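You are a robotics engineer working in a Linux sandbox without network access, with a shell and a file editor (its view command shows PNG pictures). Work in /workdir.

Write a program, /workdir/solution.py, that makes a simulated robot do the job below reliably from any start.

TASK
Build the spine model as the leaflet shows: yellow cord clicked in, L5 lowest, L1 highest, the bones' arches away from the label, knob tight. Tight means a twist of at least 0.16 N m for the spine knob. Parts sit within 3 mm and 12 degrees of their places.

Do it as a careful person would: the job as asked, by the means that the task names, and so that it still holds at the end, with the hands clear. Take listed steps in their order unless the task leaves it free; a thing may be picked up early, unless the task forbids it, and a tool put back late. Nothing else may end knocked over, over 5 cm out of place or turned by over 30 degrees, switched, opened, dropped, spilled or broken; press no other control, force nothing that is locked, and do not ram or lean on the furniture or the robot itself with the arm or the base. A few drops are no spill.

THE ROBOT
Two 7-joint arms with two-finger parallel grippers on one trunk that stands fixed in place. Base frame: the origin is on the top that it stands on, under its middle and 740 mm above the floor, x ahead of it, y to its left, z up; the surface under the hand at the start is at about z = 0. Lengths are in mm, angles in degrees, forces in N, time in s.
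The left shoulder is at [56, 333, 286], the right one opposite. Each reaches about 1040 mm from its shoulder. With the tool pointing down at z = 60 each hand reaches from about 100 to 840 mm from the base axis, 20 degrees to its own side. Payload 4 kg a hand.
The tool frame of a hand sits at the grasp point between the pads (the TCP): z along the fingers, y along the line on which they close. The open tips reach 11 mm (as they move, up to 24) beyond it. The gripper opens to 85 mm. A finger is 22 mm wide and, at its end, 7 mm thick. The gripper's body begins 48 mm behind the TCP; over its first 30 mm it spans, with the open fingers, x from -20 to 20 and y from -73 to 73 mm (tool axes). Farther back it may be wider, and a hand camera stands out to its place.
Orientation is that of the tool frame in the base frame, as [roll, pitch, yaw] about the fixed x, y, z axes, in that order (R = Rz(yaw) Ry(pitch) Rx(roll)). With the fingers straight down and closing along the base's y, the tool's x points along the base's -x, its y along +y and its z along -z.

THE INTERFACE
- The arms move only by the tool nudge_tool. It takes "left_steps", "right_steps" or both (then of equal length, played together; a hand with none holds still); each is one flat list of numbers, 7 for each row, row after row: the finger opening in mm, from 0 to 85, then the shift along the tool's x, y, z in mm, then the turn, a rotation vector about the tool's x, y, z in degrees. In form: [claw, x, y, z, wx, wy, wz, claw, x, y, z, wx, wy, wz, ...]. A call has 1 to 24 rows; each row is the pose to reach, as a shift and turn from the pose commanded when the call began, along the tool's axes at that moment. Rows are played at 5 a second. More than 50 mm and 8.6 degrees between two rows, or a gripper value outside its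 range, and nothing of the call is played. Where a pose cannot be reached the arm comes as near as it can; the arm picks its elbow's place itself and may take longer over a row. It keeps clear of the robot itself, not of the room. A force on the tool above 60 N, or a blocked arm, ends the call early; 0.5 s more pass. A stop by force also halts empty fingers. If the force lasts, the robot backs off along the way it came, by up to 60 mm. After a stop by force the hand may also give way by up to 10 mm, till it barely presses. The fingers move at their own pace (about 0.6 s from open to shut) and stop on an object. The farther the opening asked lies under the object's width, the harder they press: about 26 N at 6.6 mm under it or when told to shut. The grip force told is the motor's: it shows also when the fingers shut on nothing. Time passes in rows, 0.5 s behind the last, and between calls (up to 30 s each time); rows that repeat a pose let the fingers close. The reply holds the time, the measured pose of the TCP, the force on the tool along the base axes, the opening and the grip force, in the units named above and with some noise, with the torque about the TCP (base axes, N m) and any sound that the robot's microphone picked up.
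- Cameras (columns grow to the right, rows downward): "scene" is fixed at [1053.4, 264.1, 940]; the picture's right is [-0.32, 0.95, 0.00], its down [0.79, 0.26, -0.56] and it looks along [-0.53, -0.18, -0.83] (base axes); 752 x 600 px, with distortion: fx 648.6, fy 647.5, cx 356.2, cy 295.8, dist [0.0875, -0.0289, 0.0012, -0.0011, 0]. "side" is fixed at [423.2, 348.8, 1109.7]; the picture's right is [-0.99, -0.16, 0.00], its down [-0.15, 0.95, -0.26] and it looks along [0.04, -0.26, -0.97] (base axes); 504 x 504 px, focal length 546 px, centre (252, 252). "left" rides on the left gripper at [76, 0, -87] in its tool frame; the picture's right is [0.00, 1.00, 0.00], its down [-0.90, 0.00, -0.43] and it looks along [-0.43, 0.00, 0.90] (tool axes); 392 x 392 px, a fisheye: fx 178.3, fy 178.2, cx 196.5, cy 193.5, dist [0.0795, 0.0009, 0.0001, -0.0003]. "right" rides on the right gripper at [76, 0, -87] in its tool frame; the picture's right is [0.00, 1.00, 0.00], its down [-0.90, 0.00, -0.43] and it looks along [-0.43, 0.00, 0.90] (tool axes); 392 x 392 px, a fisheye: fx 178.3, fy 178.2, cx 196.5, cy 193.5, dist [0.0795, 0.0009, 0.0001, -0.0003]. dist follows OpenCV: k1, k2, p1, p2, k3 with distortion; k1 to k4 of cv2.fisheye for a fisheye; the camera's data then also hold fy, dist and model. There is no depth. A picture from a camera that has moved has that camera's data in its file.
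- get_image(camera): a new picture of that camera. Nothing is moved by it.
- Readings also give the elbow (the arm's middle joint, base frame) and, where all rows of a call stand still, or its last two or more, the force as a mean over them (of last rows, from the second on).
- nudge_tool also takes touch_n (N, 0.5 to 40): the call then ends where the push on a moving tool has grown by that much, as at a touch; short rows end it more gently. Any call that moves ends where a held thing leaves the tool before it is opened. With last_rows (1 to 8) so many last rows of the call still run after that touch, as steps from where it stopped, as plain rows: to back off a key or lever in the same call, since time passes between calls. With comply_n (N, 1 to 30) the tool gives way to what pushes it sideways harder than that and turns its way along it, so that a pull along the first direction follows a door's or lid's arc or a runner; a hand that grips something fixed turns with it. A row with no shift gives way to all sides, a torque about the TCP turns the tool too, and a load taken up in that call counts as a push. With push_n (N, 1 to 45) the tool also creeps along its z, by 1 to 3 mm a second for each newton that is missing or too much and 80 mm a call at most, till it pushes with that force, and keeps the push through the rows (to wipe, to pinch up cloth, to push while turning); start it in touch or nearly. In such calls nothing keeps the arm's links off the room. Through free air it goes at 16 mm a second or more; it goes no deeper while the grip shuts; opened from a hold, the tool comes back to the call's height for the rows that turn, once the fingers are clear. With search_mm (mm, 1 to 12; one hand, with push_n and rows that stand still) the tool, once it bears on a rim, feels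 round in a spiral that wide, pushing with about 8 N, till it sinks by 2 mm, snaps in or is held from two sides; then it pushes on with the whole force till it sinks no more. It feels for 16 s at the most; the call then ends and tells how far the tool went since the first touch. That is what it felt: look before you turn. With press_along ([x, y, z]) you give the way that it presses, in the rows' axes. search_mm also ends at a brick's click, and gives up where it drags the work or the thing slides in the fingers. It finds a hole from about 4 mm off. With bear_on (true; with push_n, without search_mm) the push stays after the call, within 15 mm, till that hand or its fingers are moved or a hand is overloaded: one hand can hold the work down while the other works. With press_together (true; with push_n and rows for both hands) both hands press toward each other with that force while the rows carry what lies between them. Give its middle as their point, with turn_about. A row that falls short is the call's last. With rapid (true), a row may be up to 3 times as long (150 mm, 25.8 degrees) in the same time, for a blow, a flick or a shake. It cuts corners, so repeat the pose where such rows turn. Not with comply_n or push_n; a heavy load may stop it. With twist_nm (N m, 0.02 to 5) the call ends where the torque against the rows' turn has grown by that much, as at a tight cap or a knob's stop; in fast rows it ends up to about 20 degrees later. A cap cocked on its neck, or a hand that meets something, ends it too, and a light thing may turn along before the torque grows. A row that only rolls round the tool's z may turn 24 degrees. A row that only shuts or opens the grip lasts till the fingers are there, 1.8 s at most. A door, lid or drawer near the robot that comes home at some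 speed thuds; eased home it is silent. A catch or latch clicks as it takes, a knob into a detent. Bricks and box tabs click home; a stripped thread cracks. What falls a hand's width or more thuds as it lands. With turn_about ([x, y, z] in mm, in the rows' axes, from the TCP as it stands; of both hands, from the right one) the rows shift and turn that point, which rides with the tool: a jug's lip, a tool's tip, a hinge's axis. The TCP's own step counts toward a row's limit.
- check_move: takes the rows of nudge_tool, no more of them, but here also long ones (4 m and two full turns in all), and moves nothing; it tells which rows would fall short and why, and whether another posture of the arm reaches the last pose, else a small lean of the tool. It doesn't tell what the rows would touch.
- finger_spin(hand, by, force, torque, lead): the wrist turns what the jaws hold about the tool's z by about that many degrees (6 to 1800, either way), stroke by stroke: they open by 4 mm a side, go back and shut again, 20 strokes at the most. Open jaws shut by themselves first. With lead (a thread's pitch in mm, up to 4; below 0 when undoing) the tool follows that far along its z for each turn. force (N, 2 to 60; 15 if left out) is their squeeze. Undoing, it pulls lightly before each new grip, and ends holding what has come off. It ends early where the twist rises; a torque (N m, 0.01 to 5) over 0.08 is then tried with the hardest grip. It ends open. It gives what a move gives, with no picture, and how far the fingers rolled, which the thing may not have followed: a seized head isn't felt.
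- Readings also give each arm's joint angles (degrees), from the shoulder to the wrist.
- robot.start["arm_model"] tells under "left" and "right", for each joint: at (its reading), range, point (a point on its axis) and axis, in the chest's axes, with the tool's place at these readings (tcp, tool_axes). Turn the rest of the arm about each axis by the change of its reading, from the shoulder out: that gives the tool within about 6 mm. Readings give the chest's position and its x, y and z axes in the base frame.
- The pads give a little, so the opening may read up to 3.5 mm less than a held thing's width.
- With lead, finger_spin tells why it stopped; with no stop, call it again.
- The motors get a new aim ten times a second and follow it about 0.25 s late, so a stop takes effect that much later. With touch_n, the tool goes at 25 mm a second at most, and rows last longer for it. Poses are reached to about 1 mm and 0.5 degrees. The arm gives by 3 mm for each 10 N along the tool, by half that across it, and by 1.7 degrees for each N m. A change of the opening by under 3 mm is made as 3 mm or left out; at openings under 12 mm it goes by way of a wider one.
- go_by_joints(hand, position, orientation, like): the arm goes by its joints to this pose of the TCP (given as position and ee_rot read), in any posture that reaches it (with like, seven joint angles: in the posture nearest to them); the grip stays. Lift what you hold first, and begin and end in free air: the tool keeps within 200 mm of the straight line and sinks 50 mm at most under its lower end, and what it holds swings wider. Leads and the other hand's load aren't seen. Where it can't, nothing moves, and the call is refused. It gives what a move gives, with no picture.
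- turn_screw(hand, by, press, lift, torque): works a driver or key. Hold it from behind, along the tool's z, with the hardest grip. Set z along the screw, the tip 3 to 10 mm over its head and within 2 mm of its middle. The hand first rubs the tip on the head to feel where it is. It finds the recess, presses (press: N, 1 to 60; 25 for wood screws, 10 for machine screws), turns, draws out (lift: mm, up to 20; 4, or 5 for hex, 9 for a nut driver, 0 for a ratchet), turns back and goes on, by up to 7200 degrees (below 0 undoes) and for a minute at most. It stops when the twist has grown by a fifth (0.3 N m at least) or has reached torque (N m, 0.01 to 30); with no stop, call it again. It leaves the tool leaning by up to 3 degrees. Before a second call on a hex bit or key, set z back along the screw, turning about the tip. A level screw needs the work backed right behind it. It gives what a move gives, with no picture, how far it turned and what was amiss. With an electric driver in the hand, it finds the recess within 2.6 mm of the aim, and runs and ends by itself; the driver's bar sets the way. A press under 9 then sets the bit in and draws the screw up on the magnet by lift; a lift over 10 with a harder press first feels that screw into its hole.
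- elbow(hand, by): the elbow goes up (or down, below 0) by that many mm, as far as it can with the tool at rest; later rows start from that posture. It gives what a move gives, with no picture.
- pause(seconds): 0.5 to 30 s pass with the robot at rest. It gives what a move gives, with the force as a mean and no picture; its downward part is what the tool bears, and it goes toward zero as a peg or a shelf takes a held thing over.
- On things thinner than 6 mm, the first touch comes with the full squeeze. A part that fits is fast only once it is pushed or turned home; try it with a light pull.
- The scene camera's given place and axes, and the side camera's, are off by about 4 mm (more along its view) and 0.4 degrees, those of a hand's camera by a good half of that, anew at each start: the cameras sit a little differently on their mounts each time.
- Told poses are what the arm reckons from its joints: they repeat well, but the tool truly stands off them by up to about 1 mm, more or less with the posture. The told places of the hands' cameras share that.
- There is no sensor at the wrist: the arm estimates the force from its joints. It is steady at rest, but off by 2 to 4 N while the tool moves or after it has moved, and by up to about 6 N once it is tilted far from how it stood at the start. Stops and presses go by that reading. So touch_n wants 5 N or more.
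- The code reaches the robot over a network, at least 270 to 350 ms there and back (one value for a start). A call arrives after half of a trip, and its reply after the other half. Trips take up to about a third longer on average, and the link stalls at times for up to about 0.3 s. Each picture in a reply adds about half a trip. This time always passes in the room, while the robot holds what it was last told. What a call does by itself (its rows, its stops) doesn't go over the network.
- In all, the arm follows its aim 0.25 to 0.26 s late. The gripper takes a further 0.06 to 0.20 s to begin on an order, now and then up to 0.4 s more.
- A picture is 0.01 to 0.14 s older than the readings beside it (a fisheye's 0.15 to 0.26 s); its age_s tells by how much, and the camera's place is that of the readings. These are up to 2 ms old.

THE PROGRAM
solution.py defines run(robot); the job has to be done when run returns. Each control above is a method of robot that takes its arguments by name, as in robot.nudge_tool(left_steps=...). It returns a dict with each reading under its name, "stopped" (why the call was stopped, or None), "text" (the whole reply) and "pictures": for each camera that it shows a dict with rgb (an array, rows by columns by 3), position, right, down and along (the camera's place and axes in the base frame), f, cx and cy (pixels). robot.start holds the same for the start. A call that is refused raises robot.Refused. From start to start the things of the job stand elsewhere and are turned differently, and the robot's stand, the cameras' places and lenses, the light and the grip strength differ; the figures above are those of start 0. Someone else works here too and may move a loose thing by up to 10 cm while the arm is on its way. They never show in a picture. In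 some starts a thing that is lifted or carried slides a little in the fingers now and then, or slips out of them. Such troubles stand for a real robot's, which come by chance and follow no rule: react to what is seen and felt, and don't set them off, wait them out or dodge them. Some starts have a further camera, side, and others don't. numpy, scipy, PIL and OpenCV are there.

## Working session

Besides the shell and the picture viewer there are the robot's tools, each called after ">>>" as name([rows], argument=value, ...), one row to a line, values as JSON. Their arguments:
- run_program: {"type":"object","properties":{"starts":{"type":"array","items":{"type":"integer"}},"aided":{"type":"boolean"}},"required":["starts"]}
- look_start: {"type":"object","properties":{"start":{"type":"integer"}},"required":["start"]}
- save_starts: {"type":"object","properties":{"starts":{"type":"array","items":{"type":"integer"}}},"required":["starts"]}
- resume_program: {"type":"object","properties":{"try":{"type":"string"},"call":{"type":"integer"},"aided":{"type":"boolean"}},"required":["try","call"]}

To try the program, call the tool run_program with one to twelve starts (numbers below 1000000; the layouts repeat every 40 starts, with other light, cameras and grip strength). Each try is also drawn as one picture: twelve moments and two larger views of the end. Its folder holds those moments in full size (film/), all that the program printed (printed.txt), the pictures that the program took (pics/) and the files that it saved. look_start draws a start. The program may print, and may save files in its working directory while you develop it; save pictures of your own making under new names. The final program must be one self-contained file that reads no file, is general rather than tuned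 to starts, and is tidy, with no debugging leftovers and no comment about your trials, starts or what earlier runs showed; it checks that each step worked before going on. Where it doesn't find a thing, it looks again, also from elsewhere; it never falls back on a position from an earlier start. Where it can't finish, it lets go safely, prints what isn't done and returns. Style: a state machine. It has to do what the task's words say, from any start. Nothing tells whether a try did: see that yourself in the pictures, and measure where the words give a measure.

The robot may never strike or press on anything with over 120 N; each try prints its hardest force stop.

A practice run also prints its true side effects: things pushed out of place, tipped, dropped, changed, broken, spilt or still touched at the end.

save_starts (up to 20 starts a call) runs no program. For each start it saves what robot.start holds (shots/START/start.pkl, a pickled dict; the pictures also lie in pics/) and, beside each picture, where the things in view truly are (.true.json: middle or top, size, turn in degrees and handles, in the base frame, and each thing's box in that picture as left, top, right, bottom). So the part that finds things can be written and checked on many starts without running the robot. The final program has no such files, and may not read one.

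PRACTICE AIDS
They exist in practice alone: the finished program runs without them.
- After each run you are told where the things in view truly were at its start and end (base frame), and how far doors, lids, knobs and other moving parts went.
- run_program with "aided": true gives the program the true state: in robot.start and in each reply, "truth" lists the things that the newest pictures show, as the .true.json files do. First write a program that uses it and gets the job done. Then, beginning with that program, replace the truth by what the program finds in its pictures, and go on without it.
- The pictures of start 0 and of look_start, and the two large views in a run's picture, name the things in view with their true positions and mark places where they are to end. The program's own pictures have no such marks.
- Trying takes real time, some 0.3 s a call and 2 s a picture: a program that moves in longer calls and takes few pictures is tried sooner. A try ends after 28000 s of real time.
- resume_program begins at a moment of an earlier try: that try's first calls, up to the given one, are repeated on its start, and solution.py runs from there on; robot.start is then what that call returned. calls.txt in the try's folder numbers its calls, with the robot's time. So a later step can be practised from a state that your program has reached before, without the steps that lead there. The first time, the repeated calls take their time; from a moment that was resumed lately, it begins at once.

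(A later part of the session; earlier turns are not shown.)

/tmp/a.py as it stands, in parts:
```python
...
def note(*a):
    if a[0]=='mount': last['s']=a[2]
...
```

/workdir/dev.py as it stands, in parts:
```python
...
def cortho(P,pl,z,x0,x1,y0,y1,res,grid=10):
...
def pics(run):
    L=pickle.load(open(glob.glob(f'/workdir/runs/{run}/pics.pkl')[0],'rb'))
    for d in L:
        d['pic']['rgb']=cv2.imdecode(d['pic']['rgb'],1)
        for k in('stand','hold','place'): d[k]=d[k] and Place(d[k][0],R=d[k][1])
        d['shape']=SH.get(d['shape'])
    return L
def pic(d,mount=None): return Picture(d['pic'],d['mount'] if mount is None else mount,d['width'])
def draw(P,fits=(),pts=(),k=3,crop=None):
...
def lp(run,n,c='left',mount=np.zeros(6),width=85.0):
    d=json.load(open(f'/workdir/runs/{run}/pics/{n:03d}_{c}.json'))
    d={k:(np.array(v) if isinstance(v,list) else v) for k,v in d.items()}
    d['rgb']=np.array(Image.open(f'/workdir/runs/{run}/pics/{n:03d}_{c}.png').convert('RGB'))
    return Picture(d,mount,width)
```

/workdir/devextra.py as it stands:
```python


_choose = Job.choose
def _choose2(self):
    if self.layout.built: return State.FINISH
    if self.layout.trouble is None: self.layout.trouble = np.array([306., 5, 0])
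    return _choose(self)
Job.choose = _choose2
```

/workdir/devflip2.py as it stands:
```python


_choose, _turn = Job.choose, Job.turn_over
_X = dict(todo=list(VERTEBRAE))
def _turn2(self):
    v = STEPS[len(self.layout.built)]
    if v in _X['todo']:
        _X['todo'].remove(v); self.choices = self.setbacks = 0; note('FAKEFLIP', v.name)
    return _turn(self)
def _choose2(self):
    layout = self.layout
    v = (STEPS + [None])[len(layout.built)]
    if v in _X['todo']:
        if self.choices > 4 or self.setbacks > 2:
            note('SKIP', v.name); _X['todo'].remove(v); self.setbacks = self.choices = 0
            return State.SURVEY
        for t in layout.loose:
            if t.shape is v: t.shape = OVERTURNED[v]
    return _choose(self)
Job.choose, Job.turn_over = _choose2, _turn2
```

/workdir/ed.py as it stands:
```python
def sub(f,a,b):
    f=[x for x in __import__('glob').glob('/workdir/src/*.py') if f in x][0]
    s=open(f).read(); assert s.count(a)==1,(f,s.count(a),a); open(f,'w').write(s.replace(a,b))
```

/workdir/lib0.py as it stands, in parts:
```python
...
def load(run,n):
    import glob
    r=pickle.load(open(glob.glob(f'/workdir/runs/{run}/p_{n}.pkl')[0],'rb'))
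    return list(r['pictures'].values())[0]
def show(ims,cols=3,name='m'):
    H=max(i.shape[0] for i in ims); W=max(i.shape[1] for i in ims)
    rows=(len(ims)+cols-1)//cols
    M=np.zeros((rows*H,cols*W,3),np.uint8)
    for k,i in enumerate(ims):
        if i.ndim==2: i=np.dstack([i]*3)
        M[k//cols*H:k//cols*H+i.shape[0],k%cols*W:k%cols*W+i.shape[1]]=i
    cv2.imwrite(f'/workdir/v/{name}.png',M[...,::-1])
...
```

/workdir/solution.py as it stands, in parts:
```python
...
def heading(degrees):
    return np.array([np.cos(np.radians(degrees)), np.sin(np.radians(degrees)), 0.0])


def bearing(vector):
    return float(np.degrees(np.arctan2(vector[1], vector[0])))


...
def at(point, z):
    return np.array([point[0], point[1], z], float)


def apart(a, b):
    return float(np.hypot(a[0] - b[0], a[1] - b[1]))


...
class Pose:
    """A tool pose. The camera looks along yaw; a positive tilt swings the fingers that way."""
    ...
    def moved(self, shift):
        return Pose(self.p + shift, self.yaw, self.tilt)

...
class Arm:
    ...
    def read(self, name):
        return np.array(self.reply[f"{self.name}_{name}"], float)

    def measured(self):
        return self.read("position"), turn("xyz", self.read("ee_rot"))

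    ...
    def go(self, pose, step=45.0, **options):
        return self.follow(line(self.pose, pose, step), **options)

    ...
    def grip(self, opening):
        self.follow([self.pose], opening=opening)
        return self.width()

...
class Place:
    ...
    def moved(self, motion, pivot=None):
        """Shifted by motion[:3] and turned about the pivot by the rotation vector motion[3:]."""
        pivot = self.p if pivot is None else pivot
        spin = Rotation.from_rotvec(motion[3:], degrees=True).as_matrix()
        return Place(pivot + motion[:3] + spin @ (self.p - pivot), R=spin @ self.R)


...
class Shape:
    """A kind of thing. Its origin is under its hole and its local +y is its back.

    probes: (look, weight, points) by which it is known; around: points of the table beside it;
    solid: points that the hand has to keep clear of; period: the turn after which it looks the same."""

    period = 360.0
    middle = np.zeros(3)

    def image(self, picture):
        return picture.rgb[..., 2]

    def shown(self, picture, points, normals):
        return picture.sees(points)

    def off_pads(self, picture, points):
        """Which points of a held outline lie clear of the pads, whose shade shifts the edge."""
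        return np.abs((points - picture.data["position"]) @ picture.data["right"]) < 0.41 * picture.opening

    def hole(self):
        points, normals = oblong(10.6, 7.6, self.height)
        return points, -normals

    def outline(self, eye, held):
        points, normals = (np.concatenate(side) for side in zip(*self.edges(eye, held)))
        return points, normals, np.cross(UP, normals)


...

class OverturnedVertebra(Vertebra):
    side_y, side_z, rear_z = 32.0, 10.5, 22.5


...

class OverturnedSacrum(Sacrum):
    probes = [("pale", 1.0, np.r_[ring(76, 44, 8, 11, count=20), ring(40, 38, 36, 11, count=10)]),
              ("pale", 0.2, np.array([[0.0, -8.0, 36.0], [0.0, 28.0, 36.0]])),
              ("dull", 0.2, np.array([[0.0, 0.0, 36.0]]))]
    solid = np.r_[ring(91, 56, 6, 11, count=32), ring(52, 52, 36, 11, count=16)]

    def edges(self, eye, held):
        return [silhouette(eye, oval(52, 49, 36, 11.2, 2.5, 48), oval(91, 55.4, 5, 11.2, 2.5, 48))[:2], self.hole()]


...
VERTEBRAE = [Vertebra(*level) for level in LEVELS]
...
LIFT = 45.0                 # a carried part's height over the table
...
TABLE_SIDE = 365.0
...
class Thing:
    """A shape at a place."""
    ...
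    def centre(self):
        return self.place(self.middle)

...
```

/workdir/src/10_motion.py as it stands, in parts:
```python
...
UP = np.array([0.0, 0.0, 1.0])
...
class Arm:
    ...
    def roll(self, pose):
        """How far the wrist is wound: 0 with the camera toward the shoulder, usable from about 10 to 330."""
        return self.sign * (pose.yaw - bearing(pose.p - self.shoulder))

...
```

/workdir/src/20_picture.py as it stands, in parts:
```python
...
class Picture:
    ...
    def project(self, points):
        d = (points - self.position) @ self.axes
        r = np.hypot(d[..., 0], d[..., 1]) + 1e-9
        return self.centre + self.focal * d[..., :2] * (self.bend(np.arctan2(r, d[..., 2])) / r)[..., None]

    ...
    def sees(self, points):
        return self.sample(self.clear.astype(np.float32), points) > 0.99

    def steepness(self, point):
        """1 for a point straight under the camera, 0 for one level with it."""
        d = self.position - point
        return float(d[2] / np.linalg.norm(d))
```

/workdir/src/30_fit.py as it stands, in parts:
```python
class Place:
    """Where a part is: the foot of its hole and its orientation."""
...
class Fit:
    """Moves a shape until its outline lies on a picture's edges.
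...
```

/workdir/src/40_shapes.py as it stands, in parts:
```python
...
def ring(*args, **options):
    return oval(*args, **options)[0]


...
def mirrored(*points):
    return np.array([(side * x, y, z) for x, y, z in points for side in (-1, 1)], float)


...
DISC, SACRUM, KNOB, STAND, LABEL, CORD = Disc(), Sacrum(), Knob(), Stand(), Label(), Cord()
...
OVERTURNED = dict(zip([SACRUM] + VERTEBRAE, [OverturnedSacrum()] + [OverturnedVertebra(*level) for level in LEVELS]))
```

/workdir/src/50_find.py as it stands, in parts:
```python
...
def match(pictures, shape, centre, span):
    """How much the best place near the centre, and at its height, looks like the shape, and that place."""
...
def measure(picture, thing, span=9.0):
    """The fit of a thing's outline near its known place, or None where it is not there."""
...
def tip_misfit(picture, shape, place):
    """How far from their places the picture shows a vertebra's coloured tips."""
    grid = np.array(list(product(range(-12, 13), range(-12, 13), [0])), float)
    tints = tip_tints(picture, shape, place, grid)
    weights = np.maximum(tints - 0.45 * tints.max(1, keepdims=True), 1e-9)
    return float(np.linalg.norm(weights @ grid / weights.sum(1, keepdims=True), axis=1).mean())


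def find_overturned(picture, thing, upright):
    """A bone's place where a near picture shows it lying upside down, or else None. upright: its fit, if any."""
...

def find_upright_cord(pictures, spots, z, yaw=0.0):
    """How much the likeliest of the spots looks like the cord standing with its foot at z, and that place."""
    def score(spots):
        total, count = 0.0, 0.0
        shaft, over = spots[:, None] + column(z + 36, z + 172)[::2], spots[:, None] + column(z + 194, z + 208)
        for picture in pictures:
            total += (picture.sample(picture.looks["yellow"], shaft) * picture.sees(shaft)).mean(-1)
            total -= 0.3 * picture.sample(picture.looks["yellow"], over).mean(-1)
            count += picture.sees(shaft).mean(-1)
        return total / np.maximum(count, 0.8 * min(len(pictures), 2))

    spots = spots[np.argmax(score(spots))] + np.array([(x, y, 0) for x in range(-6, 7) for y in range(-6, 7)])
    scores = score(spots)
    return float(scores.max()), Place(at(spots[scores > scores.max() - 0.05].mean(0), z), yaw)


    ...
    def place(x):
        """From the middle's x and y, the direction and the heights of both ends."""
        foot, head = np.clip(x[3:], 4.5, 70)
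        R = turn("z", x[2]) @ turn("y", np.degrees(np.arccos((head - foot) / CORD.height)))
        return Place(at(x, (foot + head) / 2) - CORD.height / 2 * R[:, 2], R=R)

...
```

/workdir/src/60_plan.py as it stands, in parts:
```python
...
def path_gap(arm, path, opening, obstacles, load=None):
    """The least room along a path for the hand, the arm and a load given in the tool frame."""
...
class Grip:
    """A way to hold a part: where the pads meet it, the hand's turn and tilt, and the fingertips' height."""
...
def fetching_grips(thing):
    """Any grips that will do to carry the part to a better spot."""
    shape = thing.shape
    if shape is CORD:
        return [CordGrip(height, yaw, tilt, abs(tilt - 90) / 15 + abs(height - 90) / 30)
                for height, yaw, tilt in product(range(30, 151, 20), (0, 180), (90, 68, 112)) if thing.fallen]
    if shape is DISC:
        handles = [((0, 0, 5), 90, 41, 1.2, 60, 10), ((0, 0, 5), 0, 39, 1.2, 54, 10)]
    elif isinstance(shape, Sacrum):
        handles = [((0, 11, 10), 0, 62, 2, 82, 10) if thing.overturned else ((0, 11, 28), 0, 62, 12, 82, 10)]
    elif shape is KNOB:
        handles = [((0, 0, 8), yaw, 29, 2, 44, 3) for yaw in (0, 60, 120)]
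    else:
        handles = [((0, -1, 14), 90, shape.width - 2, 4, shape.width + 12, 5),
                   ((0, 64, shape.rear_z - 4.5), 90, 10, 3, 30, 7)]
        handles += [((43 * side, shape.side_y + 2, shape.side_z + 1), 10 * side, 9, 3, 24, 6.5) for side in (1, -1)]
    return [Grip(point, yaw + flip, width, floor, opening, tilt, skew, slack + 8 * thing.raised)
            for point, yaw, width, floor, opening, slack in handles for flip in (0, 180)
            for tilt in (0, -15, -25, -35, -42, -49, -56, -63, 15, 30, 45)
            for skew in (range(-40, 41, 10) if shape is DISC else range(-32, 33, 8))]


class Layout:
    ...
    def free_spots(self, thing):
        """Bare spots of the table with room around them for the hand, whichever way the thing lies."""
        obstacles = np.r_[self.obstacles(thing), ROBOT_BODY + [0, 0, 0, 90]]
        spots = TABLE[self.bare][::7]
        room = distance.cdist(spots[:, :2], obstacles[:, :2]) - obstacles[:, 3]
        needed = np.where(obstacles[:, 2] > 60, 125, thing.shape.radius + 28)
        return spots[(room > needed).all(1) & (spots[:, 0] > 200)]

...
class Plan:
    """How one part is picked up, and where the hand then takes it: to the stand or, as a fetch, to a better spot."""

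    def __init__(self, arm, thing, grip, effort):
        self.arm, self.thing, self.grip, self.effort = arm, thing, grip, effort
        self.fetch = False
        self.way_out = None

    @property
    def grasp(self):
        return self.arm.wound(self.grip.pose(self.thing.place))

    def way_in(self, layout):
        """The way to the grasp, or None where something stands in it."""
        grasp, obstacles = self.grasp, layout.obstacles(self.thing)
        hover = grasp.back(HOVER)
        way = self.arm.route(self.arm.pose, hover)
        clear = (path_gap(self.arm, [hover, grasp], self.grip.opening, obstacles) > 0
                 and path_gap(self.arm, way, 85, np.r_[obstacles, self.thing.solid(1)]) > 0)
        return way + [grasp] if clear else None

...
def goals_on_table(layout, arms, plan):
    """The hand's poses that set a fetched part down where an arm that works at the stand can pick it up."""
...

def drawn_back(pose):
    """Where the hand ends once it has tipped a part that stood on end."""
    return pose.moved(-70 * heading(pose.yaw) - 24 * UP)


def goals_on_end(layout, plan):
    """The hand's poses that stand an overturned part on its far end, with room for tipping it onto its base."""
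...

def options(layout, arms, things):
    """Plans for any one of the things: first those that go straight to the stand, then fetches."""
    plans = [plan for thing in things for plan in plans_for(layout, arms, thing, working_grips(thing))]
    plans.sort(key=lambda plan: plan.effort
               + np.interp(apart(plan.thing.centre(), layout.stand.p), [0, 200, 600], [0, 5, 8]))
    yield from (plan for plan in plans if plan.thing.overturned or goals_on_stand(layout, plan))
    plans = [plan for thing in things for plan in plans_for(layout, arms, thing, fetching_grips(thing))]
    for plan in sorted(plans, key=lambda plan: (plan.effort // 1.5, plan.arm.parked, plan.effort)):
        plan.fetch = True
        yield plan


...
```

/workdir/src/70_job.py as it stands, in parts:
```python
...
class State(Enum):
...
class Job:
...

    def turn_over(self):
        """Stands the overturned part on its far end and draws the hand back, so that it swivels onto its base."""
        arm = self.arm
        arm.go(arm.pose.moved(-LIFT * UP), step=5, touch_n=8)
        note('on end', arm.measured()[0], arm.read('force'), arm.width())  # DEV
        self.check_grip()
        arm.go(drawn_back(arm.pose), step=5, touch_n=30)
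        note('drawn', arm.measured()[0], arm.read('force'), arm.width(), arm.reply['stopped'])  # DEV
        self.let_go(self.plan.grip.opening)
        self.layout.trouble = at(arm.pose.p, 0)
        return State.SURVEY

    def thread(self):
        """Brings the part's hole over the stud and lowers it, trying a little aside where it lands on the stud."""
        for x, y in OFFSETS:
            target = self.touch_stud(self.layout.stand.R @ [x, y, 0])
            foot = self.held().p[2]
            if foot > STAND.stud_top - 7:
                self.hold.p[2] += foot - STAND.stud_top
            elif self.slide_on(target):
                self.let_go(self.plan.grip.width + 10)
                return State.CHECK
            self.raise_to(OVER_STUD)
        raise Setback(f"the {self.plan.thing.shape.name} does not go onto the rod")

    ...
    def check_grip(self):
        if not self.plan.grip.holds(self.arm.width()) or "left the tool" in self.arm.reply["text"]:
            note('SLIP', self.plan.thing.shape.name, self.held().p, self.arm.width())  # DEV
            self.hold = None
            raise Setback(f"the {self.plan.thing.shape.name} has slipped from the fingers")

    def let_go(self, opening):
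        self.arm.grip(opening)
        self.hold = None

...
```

View /workdir/runs/046_start88892/film.png

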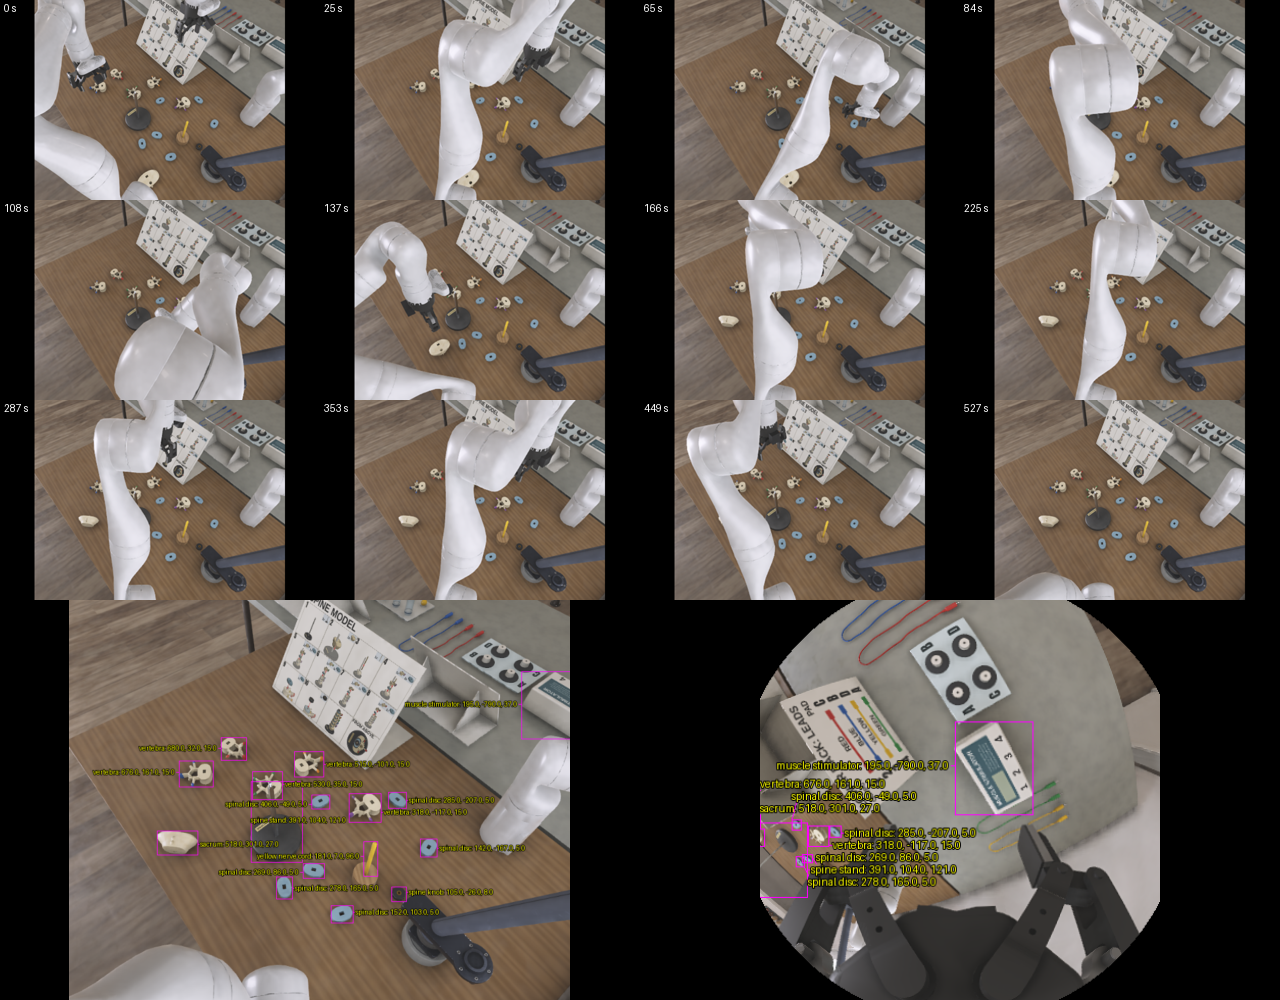

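```bash
cd /workdir; ls runs/046_start88892/pics | head -130 | tr '\n' ' '; sed -n 40,100p runs/046_start88892/calls.txt | tr '\n' ';'
```

```text
000_left.json 000_left.png 000_right.json 000_right.png 000_scene.json 000_scene.png 000_side.json 000_side.png 008_left.json 008_left.png 010_left.json 010_left.png 013_left.json 013_left.png 016_left.json 016_left.png 018_left.json 018_left.png 028_left.json 028_left.png 031_left.json 031_left.png 033_left.json 033_left.png 036_left.json 036_left.png 039_left.json 039_left.png 043_left.json 043_left.png 046_left.json 046_left.png 050_left.json 050_left.png 059_left.json 059_left.png 061_left.json 061_left.png 079_left.json 079_left.png 081_left.json 081_left.png 091_left.json 091_left.png 095_left.json 095_left.png 097_left.json 097_left.png 102_left.json 102_left.png 105_left.json 105_left.png 109_left.json 109_left.png 111_left.json 111_left.png 113_left.json 113_left.png 116_left.json 116_left.png 118_left.json 118_left.png 120_left.json 120_left.png 125_left.json 125_left.png 127_left.json 127_left.png 132_left.json 132_left.png 135_left.json 135_left.png 139_left.json 139_left.png 142_left.json 142_left.png 144_left.json 144_left.png 146_left.json 146_left.png 148_left.json 148_left.png 150_left.json 150_left.png 154_left.json 154_left.png 157_left.json 157_left.png 160_left.json 160_left.png 163_left.json 163_left.png 165_left.json 165_left.png 167_left.json 167_left.png 169_left.json 169_left.png 171_left.json 171_left.png 175_left.json 175_left.png 178_left.json 178_left.png 181_left.json 181_left.png 183_left.json 183_left.png 186_left.json 186_left.png 188_left.json 188_left.png 190_left.json 190_left.png 192_left.json 192_left.png 196_left.json 196_left.png 199_left.json 199_left.png 202_left.json 202_left.png 204_left.json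 204_left.png 206_left.json 206_left.png 209_left.json 209_left.png 211_left.json 211_left.png 40 101.1 s check_move;41 101.5 s check_move;42 102.0 s check_move;43 103.0 s check_move;44 105.6 s nudge_tool;45 108.0 s elbow;46 108.4 s get_image;47 111.4 s nudge_tool;48 111.7 s get_image;49 115.2 s nudge_tool;50 117.4 s nudge_tool;51 119.0 s nudge_tool;52 121.5 s nudge_tool;53 124.3 s nudge_tool;54 125.9 s nudge_tool;55 127.4 s nudge_tool;56 127.7 s check_move;57 130.2 s nudge_tool;58 130.6 s check_move;59 131.7 s check_move;60 137.3 s nudge_tool;61 140.6 s elbow;62 140.9 s get_image;63 143.6 s nudge_tool;64 143.9 s get_image;65 147.4 s nudge_tool;66 149.4 s nudge_tool;67 151.2 s nudge_tool;68 155.6 s nudge_tool;69 156.8 s nudge_tool;70 158.2 s nudge_tool;71 159.7 s nudge_tool;72 160.0 s get_image;73 163.1 s nudge_tool;74 165.8 s elbow;75 166.1 s get_image;76 169.2 s nudge_tool;77 169.5 s get_image;78 170.1 s check_move;79 175.7 s nudge_tool;80 177.4 s nudge_tool;81 177.7 s get_image;82 178.3 s check_move;83 182.3 s nudge_tool;84 182.7 s get_image;85 183.2 s check_move;86 187.3 s nudge_tool;87 187.6 s get_image;88 190.7 s nudge_tool;89 191.0 s get_image;90 194.1 s nudge_tool;91 194.4 s get_image;92 197.2 s nudge_tool;93 197.6 s get_image;94 199.8 s nudge_tool;95 200.1 s get_image;96 203.4 s nudge_tool;97 203.7 s get_image;98 225.2 s check_move;99 226.2 s check_move;100 230.4 s nudge_tool;
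```

```bash
cd /workdir; cat > /tmp/b.py <<'EOF'
from dev import *
import os
run='046_start88892'
ns=sorted(int(f[:3]) for f in os.listdir(f'runs/{run}/pics') if f.endswith('_left.png'))
ims=[]
c=Place([518,301,0],0)
for n in ns:
    if 75<n<135:
        P=lp(run,n)
        if P.sees(np.array([[518,301,27.]]))[0]:
            print(n,P.position.round(),round(P.steepness(c.p),2))
            im=cortho(P,c,27,-80,80,-80,80,0.5,20); cv2.putText(im,str(n),(4,14),0,0.5,(255,255,0)); ims.append(im)
show(ims[:12],4)
EOF
python - < /tmp/b.py
```

```text
79 [311. 182. 393.] 0.85
91 [399. -19. 393.] 0.75
95 [514.  68. 393.] 0.86
97 [473. 205. 392.] 0.97
102 [279. 111. 392.] 0.79
105 [529.  36. 393.] 0.83
109 [470. 290. 392.] 0.99
111 [366. 170. 418.] 0.9
116 [576.  40. 418.] 0.84
120 [ 420. -126.  417.] 0.69
125 [579. 349. 393.] 0.98
127 [579. 348. 166.] 0.91
132 [400. 210. 392.] 0.93
```

View /workdir/v/m.png

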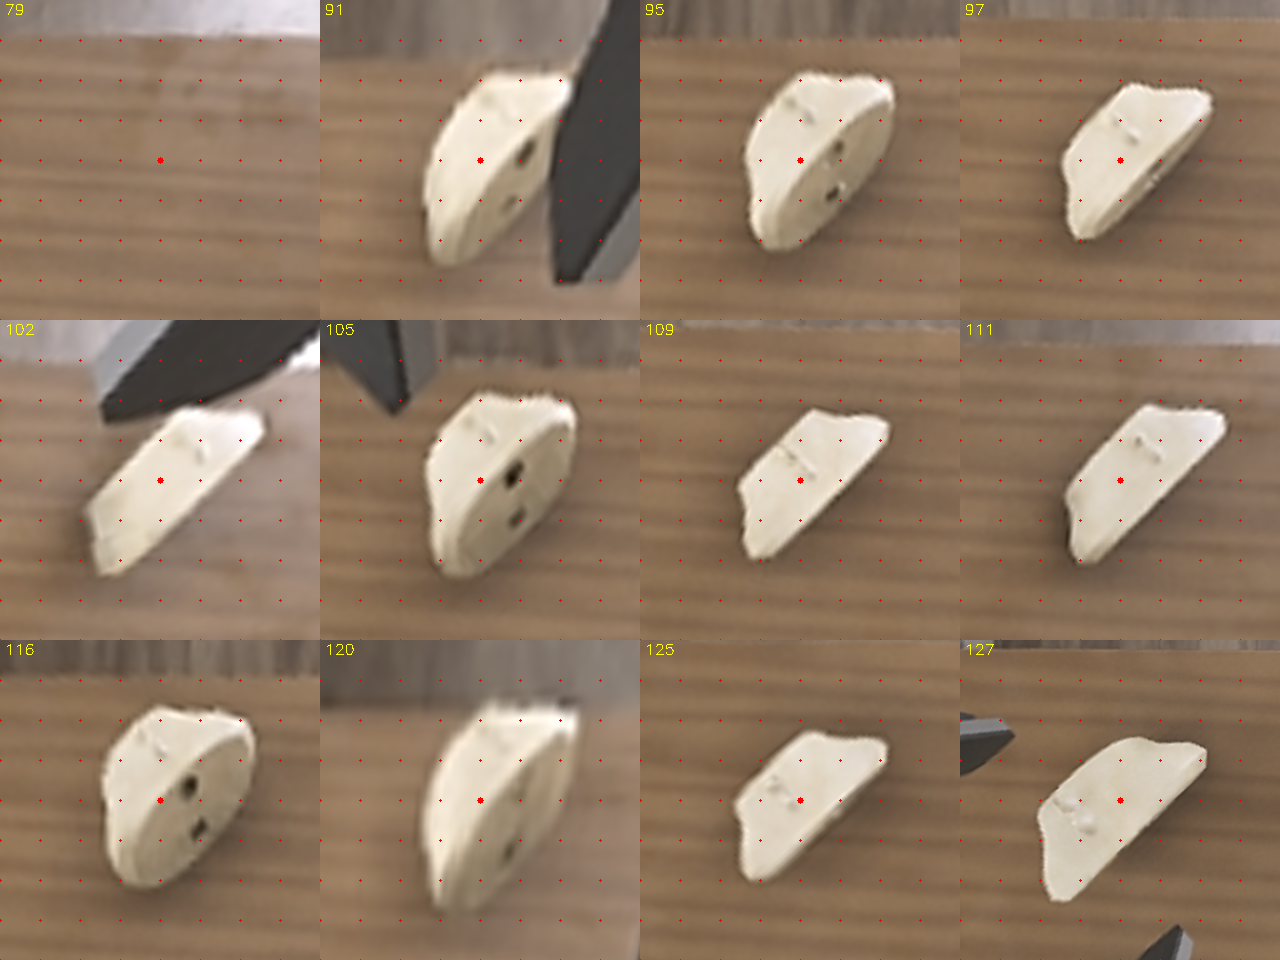

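```bash
cd /workdir; cat droptest.py; echo; echo -----; cat chaos.py; grep -n "overturned\|OVERTURNED" src/*.py | cut -c1-170
```

```text
import random
_DROPS = []
def _drops(self):
    rnd = random.Random(int(self.layout.stand.p[0] * 10))
    layout = self.layout
    things = list(layout.loose); rnd.shuffle(things)
    discs = [t for t in things if t.shape is DISC]
    things = [t for t in things if t not in discs[3:]]
    for thing in things:
        try:
            self.arm.rise()
            for plan in options(layout, self.arms[:1], [thing]):
                way_in = plan.way_in(layout)
                if way_in and plan.arm.can(way_in):
                    plan.way_out = next((w for w in plan.ways_out(layout, self.arms, plan.grasp.moved(LIFT * UP)) if plan.arm.can(way_in + w)), None)
                    if plan.way_out: break
            else:
                continue
            self.plan = plan; arm = self.arm
            self.reviewed = True
            if self.approach() is not State.PICK and self.approach() is not State.PICK: continue
            self.pick()
            path = line(arm.pose, plan.way_out[1]) + plan.way_out[2:]
            k = rnd.randrange(len(path))
            if k > 12:
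                n = k - 12
                while n > 0:
                    m = min(n, 24); arm.follow(path[:m], rest=0); path = path[m:]; k -= m; n -= m
            part = (path + [path[-1]] * 2)[:k + 2]
            rows = np.array(arm.rows(part)['left_steps']).reshape(-1, 7)
            rows[k:, 0] = min(plan.grip.width + 10, 85)
            arm.reply = self.robot.nudge_tool(left_steps=rows.ravel().tolist())
            arm.pose, arm.R = part[-1], part[-1].R; arm.opening = rows[-1, 0]
            spot = self.held().p; z = part[k].p[2] - plan.grasp.p[2]; self.hold = None
            arm.rise()
            first = len(_PICS); truths = []
            for roll in (60, 180, 300):
                yaw = bearing(spot - arm.shoulder) + roll
                pose = arm.above(Pose(spot - 75 * heading(yaw), yaw))
                way = arm.route(arm.pose, pose)
                if path_gap(arm, way, 85, layout.obstacles()) > 0 and arm.can(way):
                    arm.travel(pose, opening=85)
                    r = self.robot.get_image(camera='left'); truths.append(r.get('truth')); arm.look()
            _DROPS.append(dict(shape=thing.shape.name, spot=spot, z=z, pics=list(range(first, len(_PICS))), truth=truths, was=thing.centre()))
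            note('DROP', thing.shape.name, spot, z)
            layout.loose.remove(thing)
            _pk.dump(_DROPS, open('drops.pkl', 'wb'))
        except (Setback, self.robot.Refused) as e:
            note('SETBACK', e)
            if self.hold is not None: self.let_go(70)
    return State.FINISH
_choose = Job.choose
def _choose2(self):
    if self.arm.calibrated: return _drops(self)
    self.arms, keep = self.arms[:1], self.arms
    self.plan = Plan(self.arm, self.layout.loose[0], None, 0)
    return State.CALIBRATE
Job.choose = _choose2

-----

import random
_carry = Job.carry
_done = set()
def _carry2(self):
    arm, plan, layout = self.arm, self.plan, self.layout
    k = len(layout.built)
    rnd = random.Random(int(layout.stand.p[0] * 10) + k)
    if k in _done or k not in CHAOS or self.hold is None: return _carry(self)
    path = line(arm.pose, plan.way_out[1]) + plan.way_out[2:]
    how = CHAOS[k]
    if how == 'any': path = path[:1 + rnd.randrange(len(path))]
    else:
        others = {'block': [layout.block.p], 'base': [layout.stand.p + 62 * heading(layout.stand.yaw - 90)],
                  'same': [t.centre() for t in layout.loose if t is not plan.thing and type(t.shape) is type(plan.thing.shape)]}[how]
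        for c in sorted(others, key=lambda c: apart(c, arm.pose.p)):
            off = rnd.uniform(0, 25) * heading(rnd.uniform(0, 360)) * (how != 'base')
            goal = arm.pose.moved(at(c + off - self.held()(plan.thing.shape.middle), 0))
            path = line(arm.pose, goal)
            if arm.reaches(goal) and path_gap(arm, [arm.pose] + path, plan.grip.width + 12, layout.obstacles(plan.thing)) > 0 and arm.can(path): break
        else: return _carry(self)
    _done.add(k)
    self.bring(path)
    note('CHAOS', how, plan.thing.shape.name, self.held().p)
    arm.grip(min(plan.grip.width + 12, 85))
    self.hold = None
    raise Setback('test release')
Job.carry = _carry2
_wrap_state('carry')
_choose = Job.choose
def _choose2(self):
    return State.FINISH if len(self.layout.built) >= STOP else _choose(self)
Job.choose = _choose2
src/40_shapes.py:220:OVERTURNED = dict(zip([SACRUM] + VERTEBRAE, [OverturnedSacrum()] + [OverturnedVertebra(*level) for level in LEVELS]))
src/45_measures.py:30:    def overturned(self):
src/45_measures.py:31:        return self.shape in OVERTURNED.values()
src/50_find.py:124:def find_overturned(picture, thing, upright):
src/50_find.py:126:    shape = OVERTURNED[thing.shape]
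src/60_plan.py:115:    if shape is OVERTURNED[SACRUM]:
src/60_plan.py:117:    if thing.overturned:
src/60_plan.py:140:        handles = [((0, 11, 10), 0, 62, 2, 82, 10) if thing.overturned else ((0, 11, 28), 0, 62, 12, 82, 10)]
src/60_plan.py:236:        if self.fetch or self.thing.overturned:
src/60_plan.py:249:        if self.fetch or self.thing.overturned:
src/60_plan.py:307:    obstacles, upset = layout.obstacles(thing), thing.fallen or thing.overturned
src/60_plan.py:329:    """The hand's poses that stand an overturned part on its far end, with room for tipping it onto its base."""
src/60_plan.py:347:    yield from (plan for plan in plans if plan.thing.overturned or goals_on_stand(layout, plan))
src/70_job.py:107:        things = [thing for thing in layout.loose if thing.shape in (shape, OVERTURNED.get(shape))]
src/70_job.py:157:        if self.layout.trouble is not None and thing.shape in OVERTURNED and not thing.raised:
src/70_job.py:158:            place = find_overturned(picture, thing, fit)
src/70_job.py:161:                thing.shape, thing.place = OVERTURNED[thing.shape], place
src/70_job.py:199:        if plan.fetch or plan.thing.overturned:
src/70_job.py:220:        """Stands the overturned part on its far end and draws the hand back, so that it swivels onto its base."""
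```

```bash
cd /workdir; cat > /tmp/e.py <<'EOF'
from ed import sub
sub('shapes','''class Knob(Shape):
''','''class SidelongSacrum(Shape):
    """The sacrum on its side. Its origin is under its middle and its base faces +y."""

    name, height, radius = "sacrum", 55.0, 45.0
    solid = np.concatenate([ring(width, depth, z, power=2.5, count=32)[:, [0, 2, 1]] + 27 * UP
                            for width, depth, z in ((52, 49, 18), (90, 55.4, -12.5), (80, 55.4, -18))])
    probes = [("pale", 1.0, mirrored((7, 11, 50), (18, 11, 44), (10, -11, 53), (25, -10, 47), (37, -12, 37)))]
    around = mirrored((54, -12, 0), (44, 12, 0), (20, 27, 0), (12, -27, 0), (35, -27, 0))

    def outline(self, eye, held):
        flat = (self.solid - eye)[:, :2] / (eye[2] - self.solid[:, 2:])
        points = self.solid[cv2.convexHull(flat.astype(np.float32), returnPoints=False).ravel()]
        tangents = np.roll(points, -1, axis=0) - np.roll(points, 1, axis=0)
        return points, (points - 27 * UP) / 30, tangents / np.linalg.norm(tangents, axis=1, keepdims=True)


class Knob(Shape):
''')
sub('shapes','''LEVELS = [''','''SIDELONG_SACRUM = SidelongSacrum()
LEVELS = [''')
EOF
python /tmp/e.py; cat > /tmp/b.py <<'EOF'
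from dev import *
import os
np.set_printoptions(precision=2,suppress=True,linewidth=170)
run='046_start88892'
ims=[]
for n in (95,97,105,109,111,116,125,127):
    P=lp(run,n)
    c=np.array([521,298,0.])
    sc,pl=match([P],SIDELONG_SACRUM,c,15)
    f=Fit(P,SIDELONG_SACRUM,pl)
    s2,p2=match([P],SACRUM,c,19); s3,p3=match([P],OVERTURNED[SACRUM],c,19)
    print(n,round(sc,2),pl.p,round(pl.yaw),f.place.p,round(f.place.yaw,1),round(f.share,2),'| up',round(s2,2),round(Fit(P,SACRUM,p2).share,2),p2(SACRUM.middle),'over',round(s3,2),round(Fit(P,OVERTURNED[SACRUM],p3).share,2))
    uv=P.project(c+27*UP).astype(int); r=80 if n==127 else 40
    ims.append(cv2.resize(draw(P,[f],k=5,crop=(max(uv[0]-r,0),max(uv[1]-r,0),uv[0]+r,uv[1]+r)),(320,320)))
show(ims,4)
EOF
python - < /tmp/b.py
```

```text
95 0.98 [514.93 301.35   0.  ] 47 [522.08 302.89   0.  ] 44.4 0.97 | up 0.54 0.66 [527.35 305.3    0.  ] over 0.55 0.46
97 1.0 [517.77 306.22   0.  ] 43 [519.32 306.1    0.  ] 48.4 0.59 | up 0.6 0.3 [524.34 302.11   0.  ] over 0.58 0.25
105 0.93 [515.43 300.18   0.  ] 48 [522.6  301.21   0.  ] 44.1 0.92 | up 0.55 0.66 [528.06 305.48   0.  ] over 0.53 0.43
109 1.0 [516.76 306.01   0.  ] 44 [516.85 304.41   0.  ] 45.2 0.89 | up 0.6 0.27 [522.54 298.95   0.  ] over 0.6 0.31
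111 1.0 [519.61 302.94   0.  ] 43 [520.81 303.34   0.  ] 46.2 0.86 | up 0.63 0.31 [526.84 300.84   0.  ] over 0.59 0.36
116 0.92 [518.1  307.59   0.  ] 43 [522.04 305.11   0.  ] 43.2 0.94 | up 0.55 0.65 [528.02 309.15   0.  ] over 0.52 0.6
125 1.0 [519.48 307.19   0.  ] 44 [518.89 305.64   0.  ] 44.6 0.88 | up 0.61 0.32 [522.69 300.2    0.  ] over 0.58 0.21
127 1.0 [518.13 304.37   0.  ] 44 [517.42 302.9    0.  ] 42.7 0.56 | up 0.67 0.12 [518.37 299.03   0.  ] over 0.75 0.11
```

View /workdir/v/m.png

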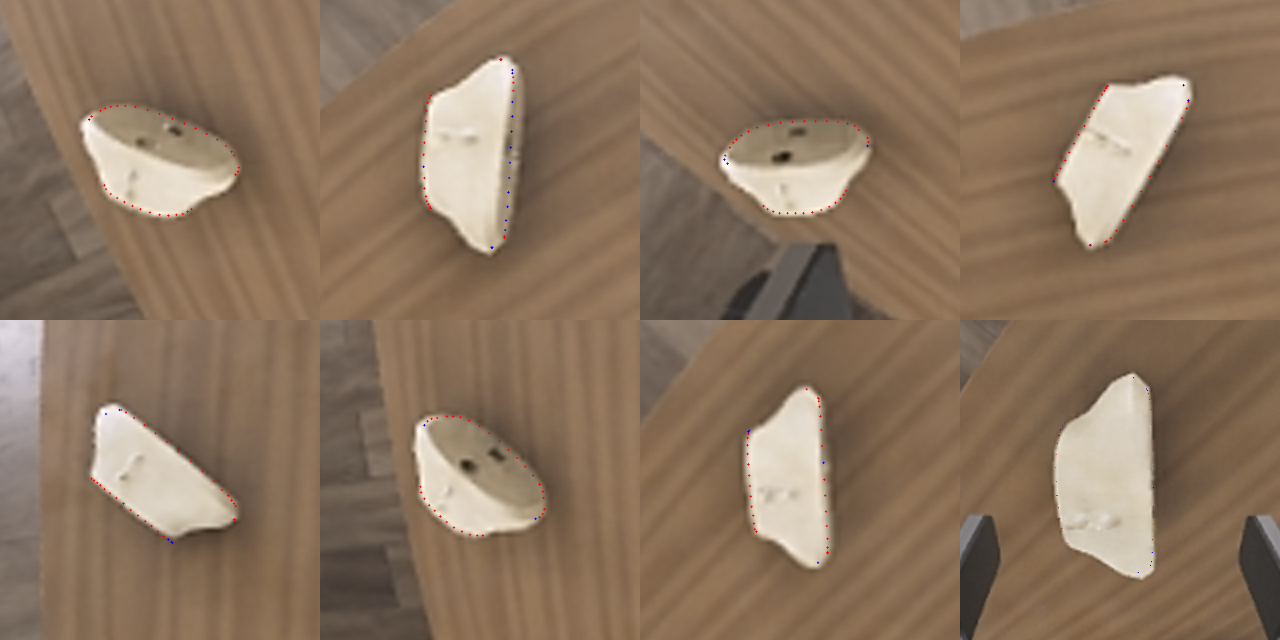

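```bash
cd /workdir; cat > /tmp/b.py <<'EOF'
from dev import *
import os
np.set_printoptions(precision=2,suppress=True,linewidth=170)
rows=[]
for run in sorted(os.listdir('runs')):
    if run[:3] not in ('033','036','038','039','042','044','045') or not os.path.exists(f'runs/{run}/pics.pkl'): continue
    L=pickle.load(open(f'runs/{run}/pics.pkl','rb'))
    for i,d in enumerate(L):
        if d['state']=='approach' and d['shape']=='sacrum' and d['pose'][0][2]<150:
            d['pic']['rgb']=cv2.imdecode(d['pic']['rgb'],1); P=pic(d); pl=Place(d['place'][0],R=d['place'][1]); c=pl(SACRUM.middle); r=[]
            for sh in (SACRUM,OVERTURNED[SACRUM],SIDELONG_SACRUM):
                sc,p=match([P],sh,c,9); r+=[sc,Fit(P,sh,p).share]
            if run[:3] in('042','044'): print(run,i,np.array(r))
            else: rows.append(r)
R=np.array(rows); print(len(R)); print(np.percentile(R,[0,10,50,90,100],axis=0))
EOF
python - < /tmp/b.py
```

```text
042_start39999 14 [0.58 0.27 0.73 0.82 0.72 0.27]
042_start39999 16 [0.55 0.16 0.73 0.79 0.61 0.14]
042_start39999 18 [0.79 0.21 0.99 0.76 0.72 0.14]
042_start39999 20 [0.79 0.26 1.   0.83 1.   0.36]
042_start39999 33 [1.   0.74 1.   0.35 1.   0.17]
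042_start39999 35 [0.99 0.89 0.96 0.32 0.97 0.18]
044_start39999 14 [0.59 0.24 0.71 0.85 0.73 0.23]
044_start39999 16 [0.55 0.14 0.71 0.82 0.64 0.28]
044_start39999 18 [0.79 0.22 0.98 0.67 0.72 0.17]
044_start39999 20 [0.79 0.26 1.   0.83 1.   0.38]
044_start39999 30 [0.12 0.01 0.05 0.03 0.06 0.03]
044_start39999 40 [0.97 0.88 0.94 0.38 1.   0.25]
57
[[0.9  0.24 0.9  0.24 0.97 0.09]
 [1.   0.78 0.96 0.28 1.   0.12]
 [1.   0.86 0.98 0.33 1.   0.18]
 [1.   0.91 1.   0.38 1.   0.33]
 [1.   0.99 1.   0.39 1.   0.39]]
```

```bash
cd /workdir; cat > /tmp/e.py <<'EOF'
from ed import sub
sub('shapes','''    period = 360.0
    middle = np.zeros(3)
''','''    period = 360.0
    middle = np.zeros(3)
    overturned = False
''')
sub('shapes','''class OverturnedVertebra(Vertebra):
''','''class UpendedVertebra(Vertebra):
    overturned = True
''')
sub('shapes','''class OverturnedSacrum(Sacrum):
''','''class UpendedSacrum(Sacrum):
    overturned = True
''')
sub('shapes','''    name, height, radius = "sacrum", 55.0, 45.0
''','''    name, height, radius, overturned = "sacrum", 55.0, 45.0, True
''')
sub('shapes','''SIDELONG_SACRUM = SidelongSacrum()
''','''UPENDED_SACRUM, SIDELONG_SACRUM = UpendedSacrum(), SidelongSacrum()
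''')
sub('shapes','''OVERTURNED = dict(zip([SACRUM] + VERTEBRAE, [OverturnedSacrum()] + [OverturnedVertebra(*level) for level in LEVELS]))
''','''OVERTURNED = {SACRUM: [UPENDED_SACRUM, SIDELONG_SACRUM],
              **{vertebra: [UpendedVertebra(*level)] for vertebra, level in zip(VERTEBRAE, LEVELS)}}
''')
sub('measures','''    @property
    def overturned(self):
        return self.shape in OVERTURNED.values()

''','')
s=open('src/50_find.py').read(); a=s.index('def find_overturned'); b=s.index('def find_upright_cord')
s=s[:a]+'''def find_overturned(picture, thing, upright):
    """The bone as it lies where a near picture shows that it is not on its base, or else None.

    upright: its fit as an upright bone, if there is one."""
    fits = {shape: measure(picture, Thing(shape, Place(thing.centre() - shape.middle)), 14)
            for shape in OVERTURNED[thing.shape]}
    shape, fit = max(fits.items(), key=lambda entry: entry[1].share if entry[1] else 0)
    if fit is None:
        return None
    if thing.shape is SACRUM:
        better = fit.share > max(0.42, upright.share + 0.1 if upright else 0)
        note('shares', [f and f.share for f in fits.values()], upright and upright.share)  # DEV
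    else:
        better = tip_misfit(picture, shape, fit.place) < tip_misfit(picture, thing.shape, fit.place) - 0.3
        note('tips', shape.name, tip_misfit(picture, thing.shape, fit.place) - tip_misfit(picture, shape, fit.place), fit.share)  # DEV
    return Thing(shape, fit.place) if better else None


'''+s[b:]
open('src/50_find.py','w').write(s)
sub('plan','''    if shape is OVERTURNED[SACRUM]:
''','''    if shape is SIDELONG_SACRUM:
        return [Grip((0, 0, 38), yaw, 36, 27, 60, slack=4) for yaw in (0, 180)]
    if shape is UPENDED_SACRUM:
''')
sub('plan','''    if thing.overturned:
        return [Grip((0, 0, 14), 270''','''    if shape.overturned:
        return [Grip((0, 0, 14), 270''')
sub('plan','''    elif isinstance(shape, Sacrum):
        handles = [((0, 11, 10), 0, 62, 2, 82, 10) if thing.overturned else''','''    elif shape is SIDELONG_SACRUM:
        handles = [((0, 0, 38), 0, 40, 27, 66, 9)]
    elif isinstance(shape, Sacrum):
        handles = [((0, 11, 10), 0, 62, 2, 82, 10) if shape.overturned else''')
sub('plan','''        if self.fetch or self.thing.overturned:
            goals = islice(goals_on_table(layout, arms, self) if self.fetch else goals_on_end(layout, self), 3)''',
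'''        if self.fetch or shape.overturned:
            goals = islice(goals_on_table(layout, arms, self) if self.fetch else goals_for_tipping(layout, self), 3)''')
sub('plan','if self.fetch or self.thing.overturned:','if self.fetch or self.thing.shape.overturned:')
sub('plan','thing.fallen or thing.overturned','thing.fallen or thing.shape.overturned')
sub('plan','if plan.thing.overturned or','if plan.thing.shape.overturned or')
s=open('src/60_plan.py').read(); a=s.index('def drawn_back'); b=s.index('def options')
s=s[:a]+'''def tipping(plan, pose):
    """The hand's way from where it has set an overturned part down until that lies on its base.

    A part that stands on end swivels between the pads; the sidelong sacrum is pushed over with one finger."""
    if plan.thing.shape is SIDELONG_SACRUM:
        return [pose.moved(8 * UP), pose.moved(8 * UP + 70 * heading(pose.yaw - plan.grip.yaw + 90))]
    return [pose.moved(-70 * heading(pose.yaw) - 24 * UP)]


def goals_for_tipping(layout, plan):
    """The hand's poses that set an overturned part down on its far end or its side, with room for tipping it."""
    arm, thing, obstacles = plan.arm, plan.thing, layout.obstacles(plan.thing)
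    z, tilt = (plan.grasp.p[2], 0) if thing.shape is SIDELONG_SACRUM else (60, 45)
    for spot in sorted(layout.free_spots(thing), key=lambda spot: apart(spot, thing.centre()))[::4]:
        for roll in sorted((25, 60, 95, 265, 300, 325), key=lambda roll: abs(roll - arm.roll(plan.grasp))):
            pose = Pose(at(spot, z), bearing(spot - arm.shoulder) + arm.sign * roll, tilt)
            pose = pose.moved(0.55 * at(pose.p - tipping(plan, pose)[-1].p, 0))
            way = [pose.moved(LIFT * UP), pose] + tipping(plan, pose)
            way.append(way[-1].moved(90 * UP))
            if (abs(way[-1].p[1]) < TABLE_SIDE - 70 and all(map(arm.reaches, way))
                    and path_gap(arm, way, 85, obstacles) > 4):
                yield pose
                break


'''+s[b:]
open('src/60_plan.py','w').write(s)
sub('job','if thing.shape in (shape, OVERTURNED.get(shape))]','if thing.shape.name == shape.name]')
sub('job','''            place = find_overturned(picture, thing, fit)
            if place is not None:
                print(f"The {thing.shape.name} lies upside down.")
                thing.shape, thing.place = OVERTURNED[thing.shape], place
''','''            found = find_overturned(picture, thing, fit)
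            if found is not None:
                print(f"The {thing.shape.name} has overturned.")
                thing.shape, thing.place = found.shape, found.place
''')
sub('job','if plan.fetch or plan.thing.overturned:','if plan.fetch or plan.thing.shape.overturned:')
s=open('src/70_job.py').read(); a=s.index('    def turn_over'); b=s.index('    def thread')
s=s[:a]+'''    def turn_over(self):
        """Sets the overturned part down and tips it onto its base. The next near look tells whether it lies so."""
        plan, arm = self.plan, self.arm
        arm.go(arm.pose.moved(-LIFT * UP), step=5, touch_n=8)
        note('on end', arm.measured()[0], arm.read('force'), arm.width())  # DEV
        self.check_grip()
        if plan.thing.shape is SIDELONG_SACRUM:
            self.let_go(85)
        for pose in tipping(plan, arm.pose):
            arm.go(pose, step=5, touch_n=30 if self.hold else 10)
        note('drawn', arm.measured()[0], arm.read('force'), arm.width(), arm.reply['stopped'])  # DEV
        self.let_go(max(arm.opening, plan.grip.opening))
        self.layout.trouble = at(arm.pose.p, 0)
        return State.SURVEY

'''+s[b:]
open('src/70_job.py','w').write(s)
EOF
python /tmp/e.py; sed -i 's/OVERTURNED\[v\]/OVERTURNED[v][0]/' devflip2.py; grep -n "overturned" src/*.py | cut -c1-150; python build.py; cat devextra.py >> solution.py
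```

```text
src/40_shapes.py:57:    overturned = False
src/40_shapes.py:117:    overturned = True
src/40_shapes.py:138:    overturned = True
src/40_shapes.py:151:    name, height, radius, overturned = "sacrum", 55.0, 45.0, True
src/50_find.py:124:def find_overturned(picture, thing, upright):
src/60_plan.py:119:    if shape.overturned:
src/60_plan.py:144:        handles = [((0, 11, 10), 0, 62, 2, 82, 10) if shape.overturned else ((0, 11, 28), 0, 62, 12, 82, 10)]
src/60_plan.py:240:        if self.fetch or shape.overturned:
src/60_plan.py:253:        if self.fetch or self.thing.shape.overturned:
src/60_plan.py:311:    obstacles, upset = layout.obstacles(thing), thing.fallen or thing.shape.overturned
src/60_plan.py:328:    """The hand's way from where it has set an overturned part down until that lies on its base.
src/60_plan.py:337:    """The hand's poses that set an overturned part down on its far end or its side, with room for tipping it."""
src/60_plan.py:357:    yield from (plan for plan in plans if plan.thing.shape.overturned or goals_on_stand(layout, plan))
src/70_job.py:158:            found = find_overturned(picture, thing, fit)
src/70_job.py:160:                print(f"The {thing.shape.name} has overturned.")
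src/70_job.py:199:        if plan.fetch or plan.thing.shape.overturned:
src/70_job.py:220:        """Sets the overturned part down and tips it onto its base. The next near look tells whether it lies so."""
2050 lines
```

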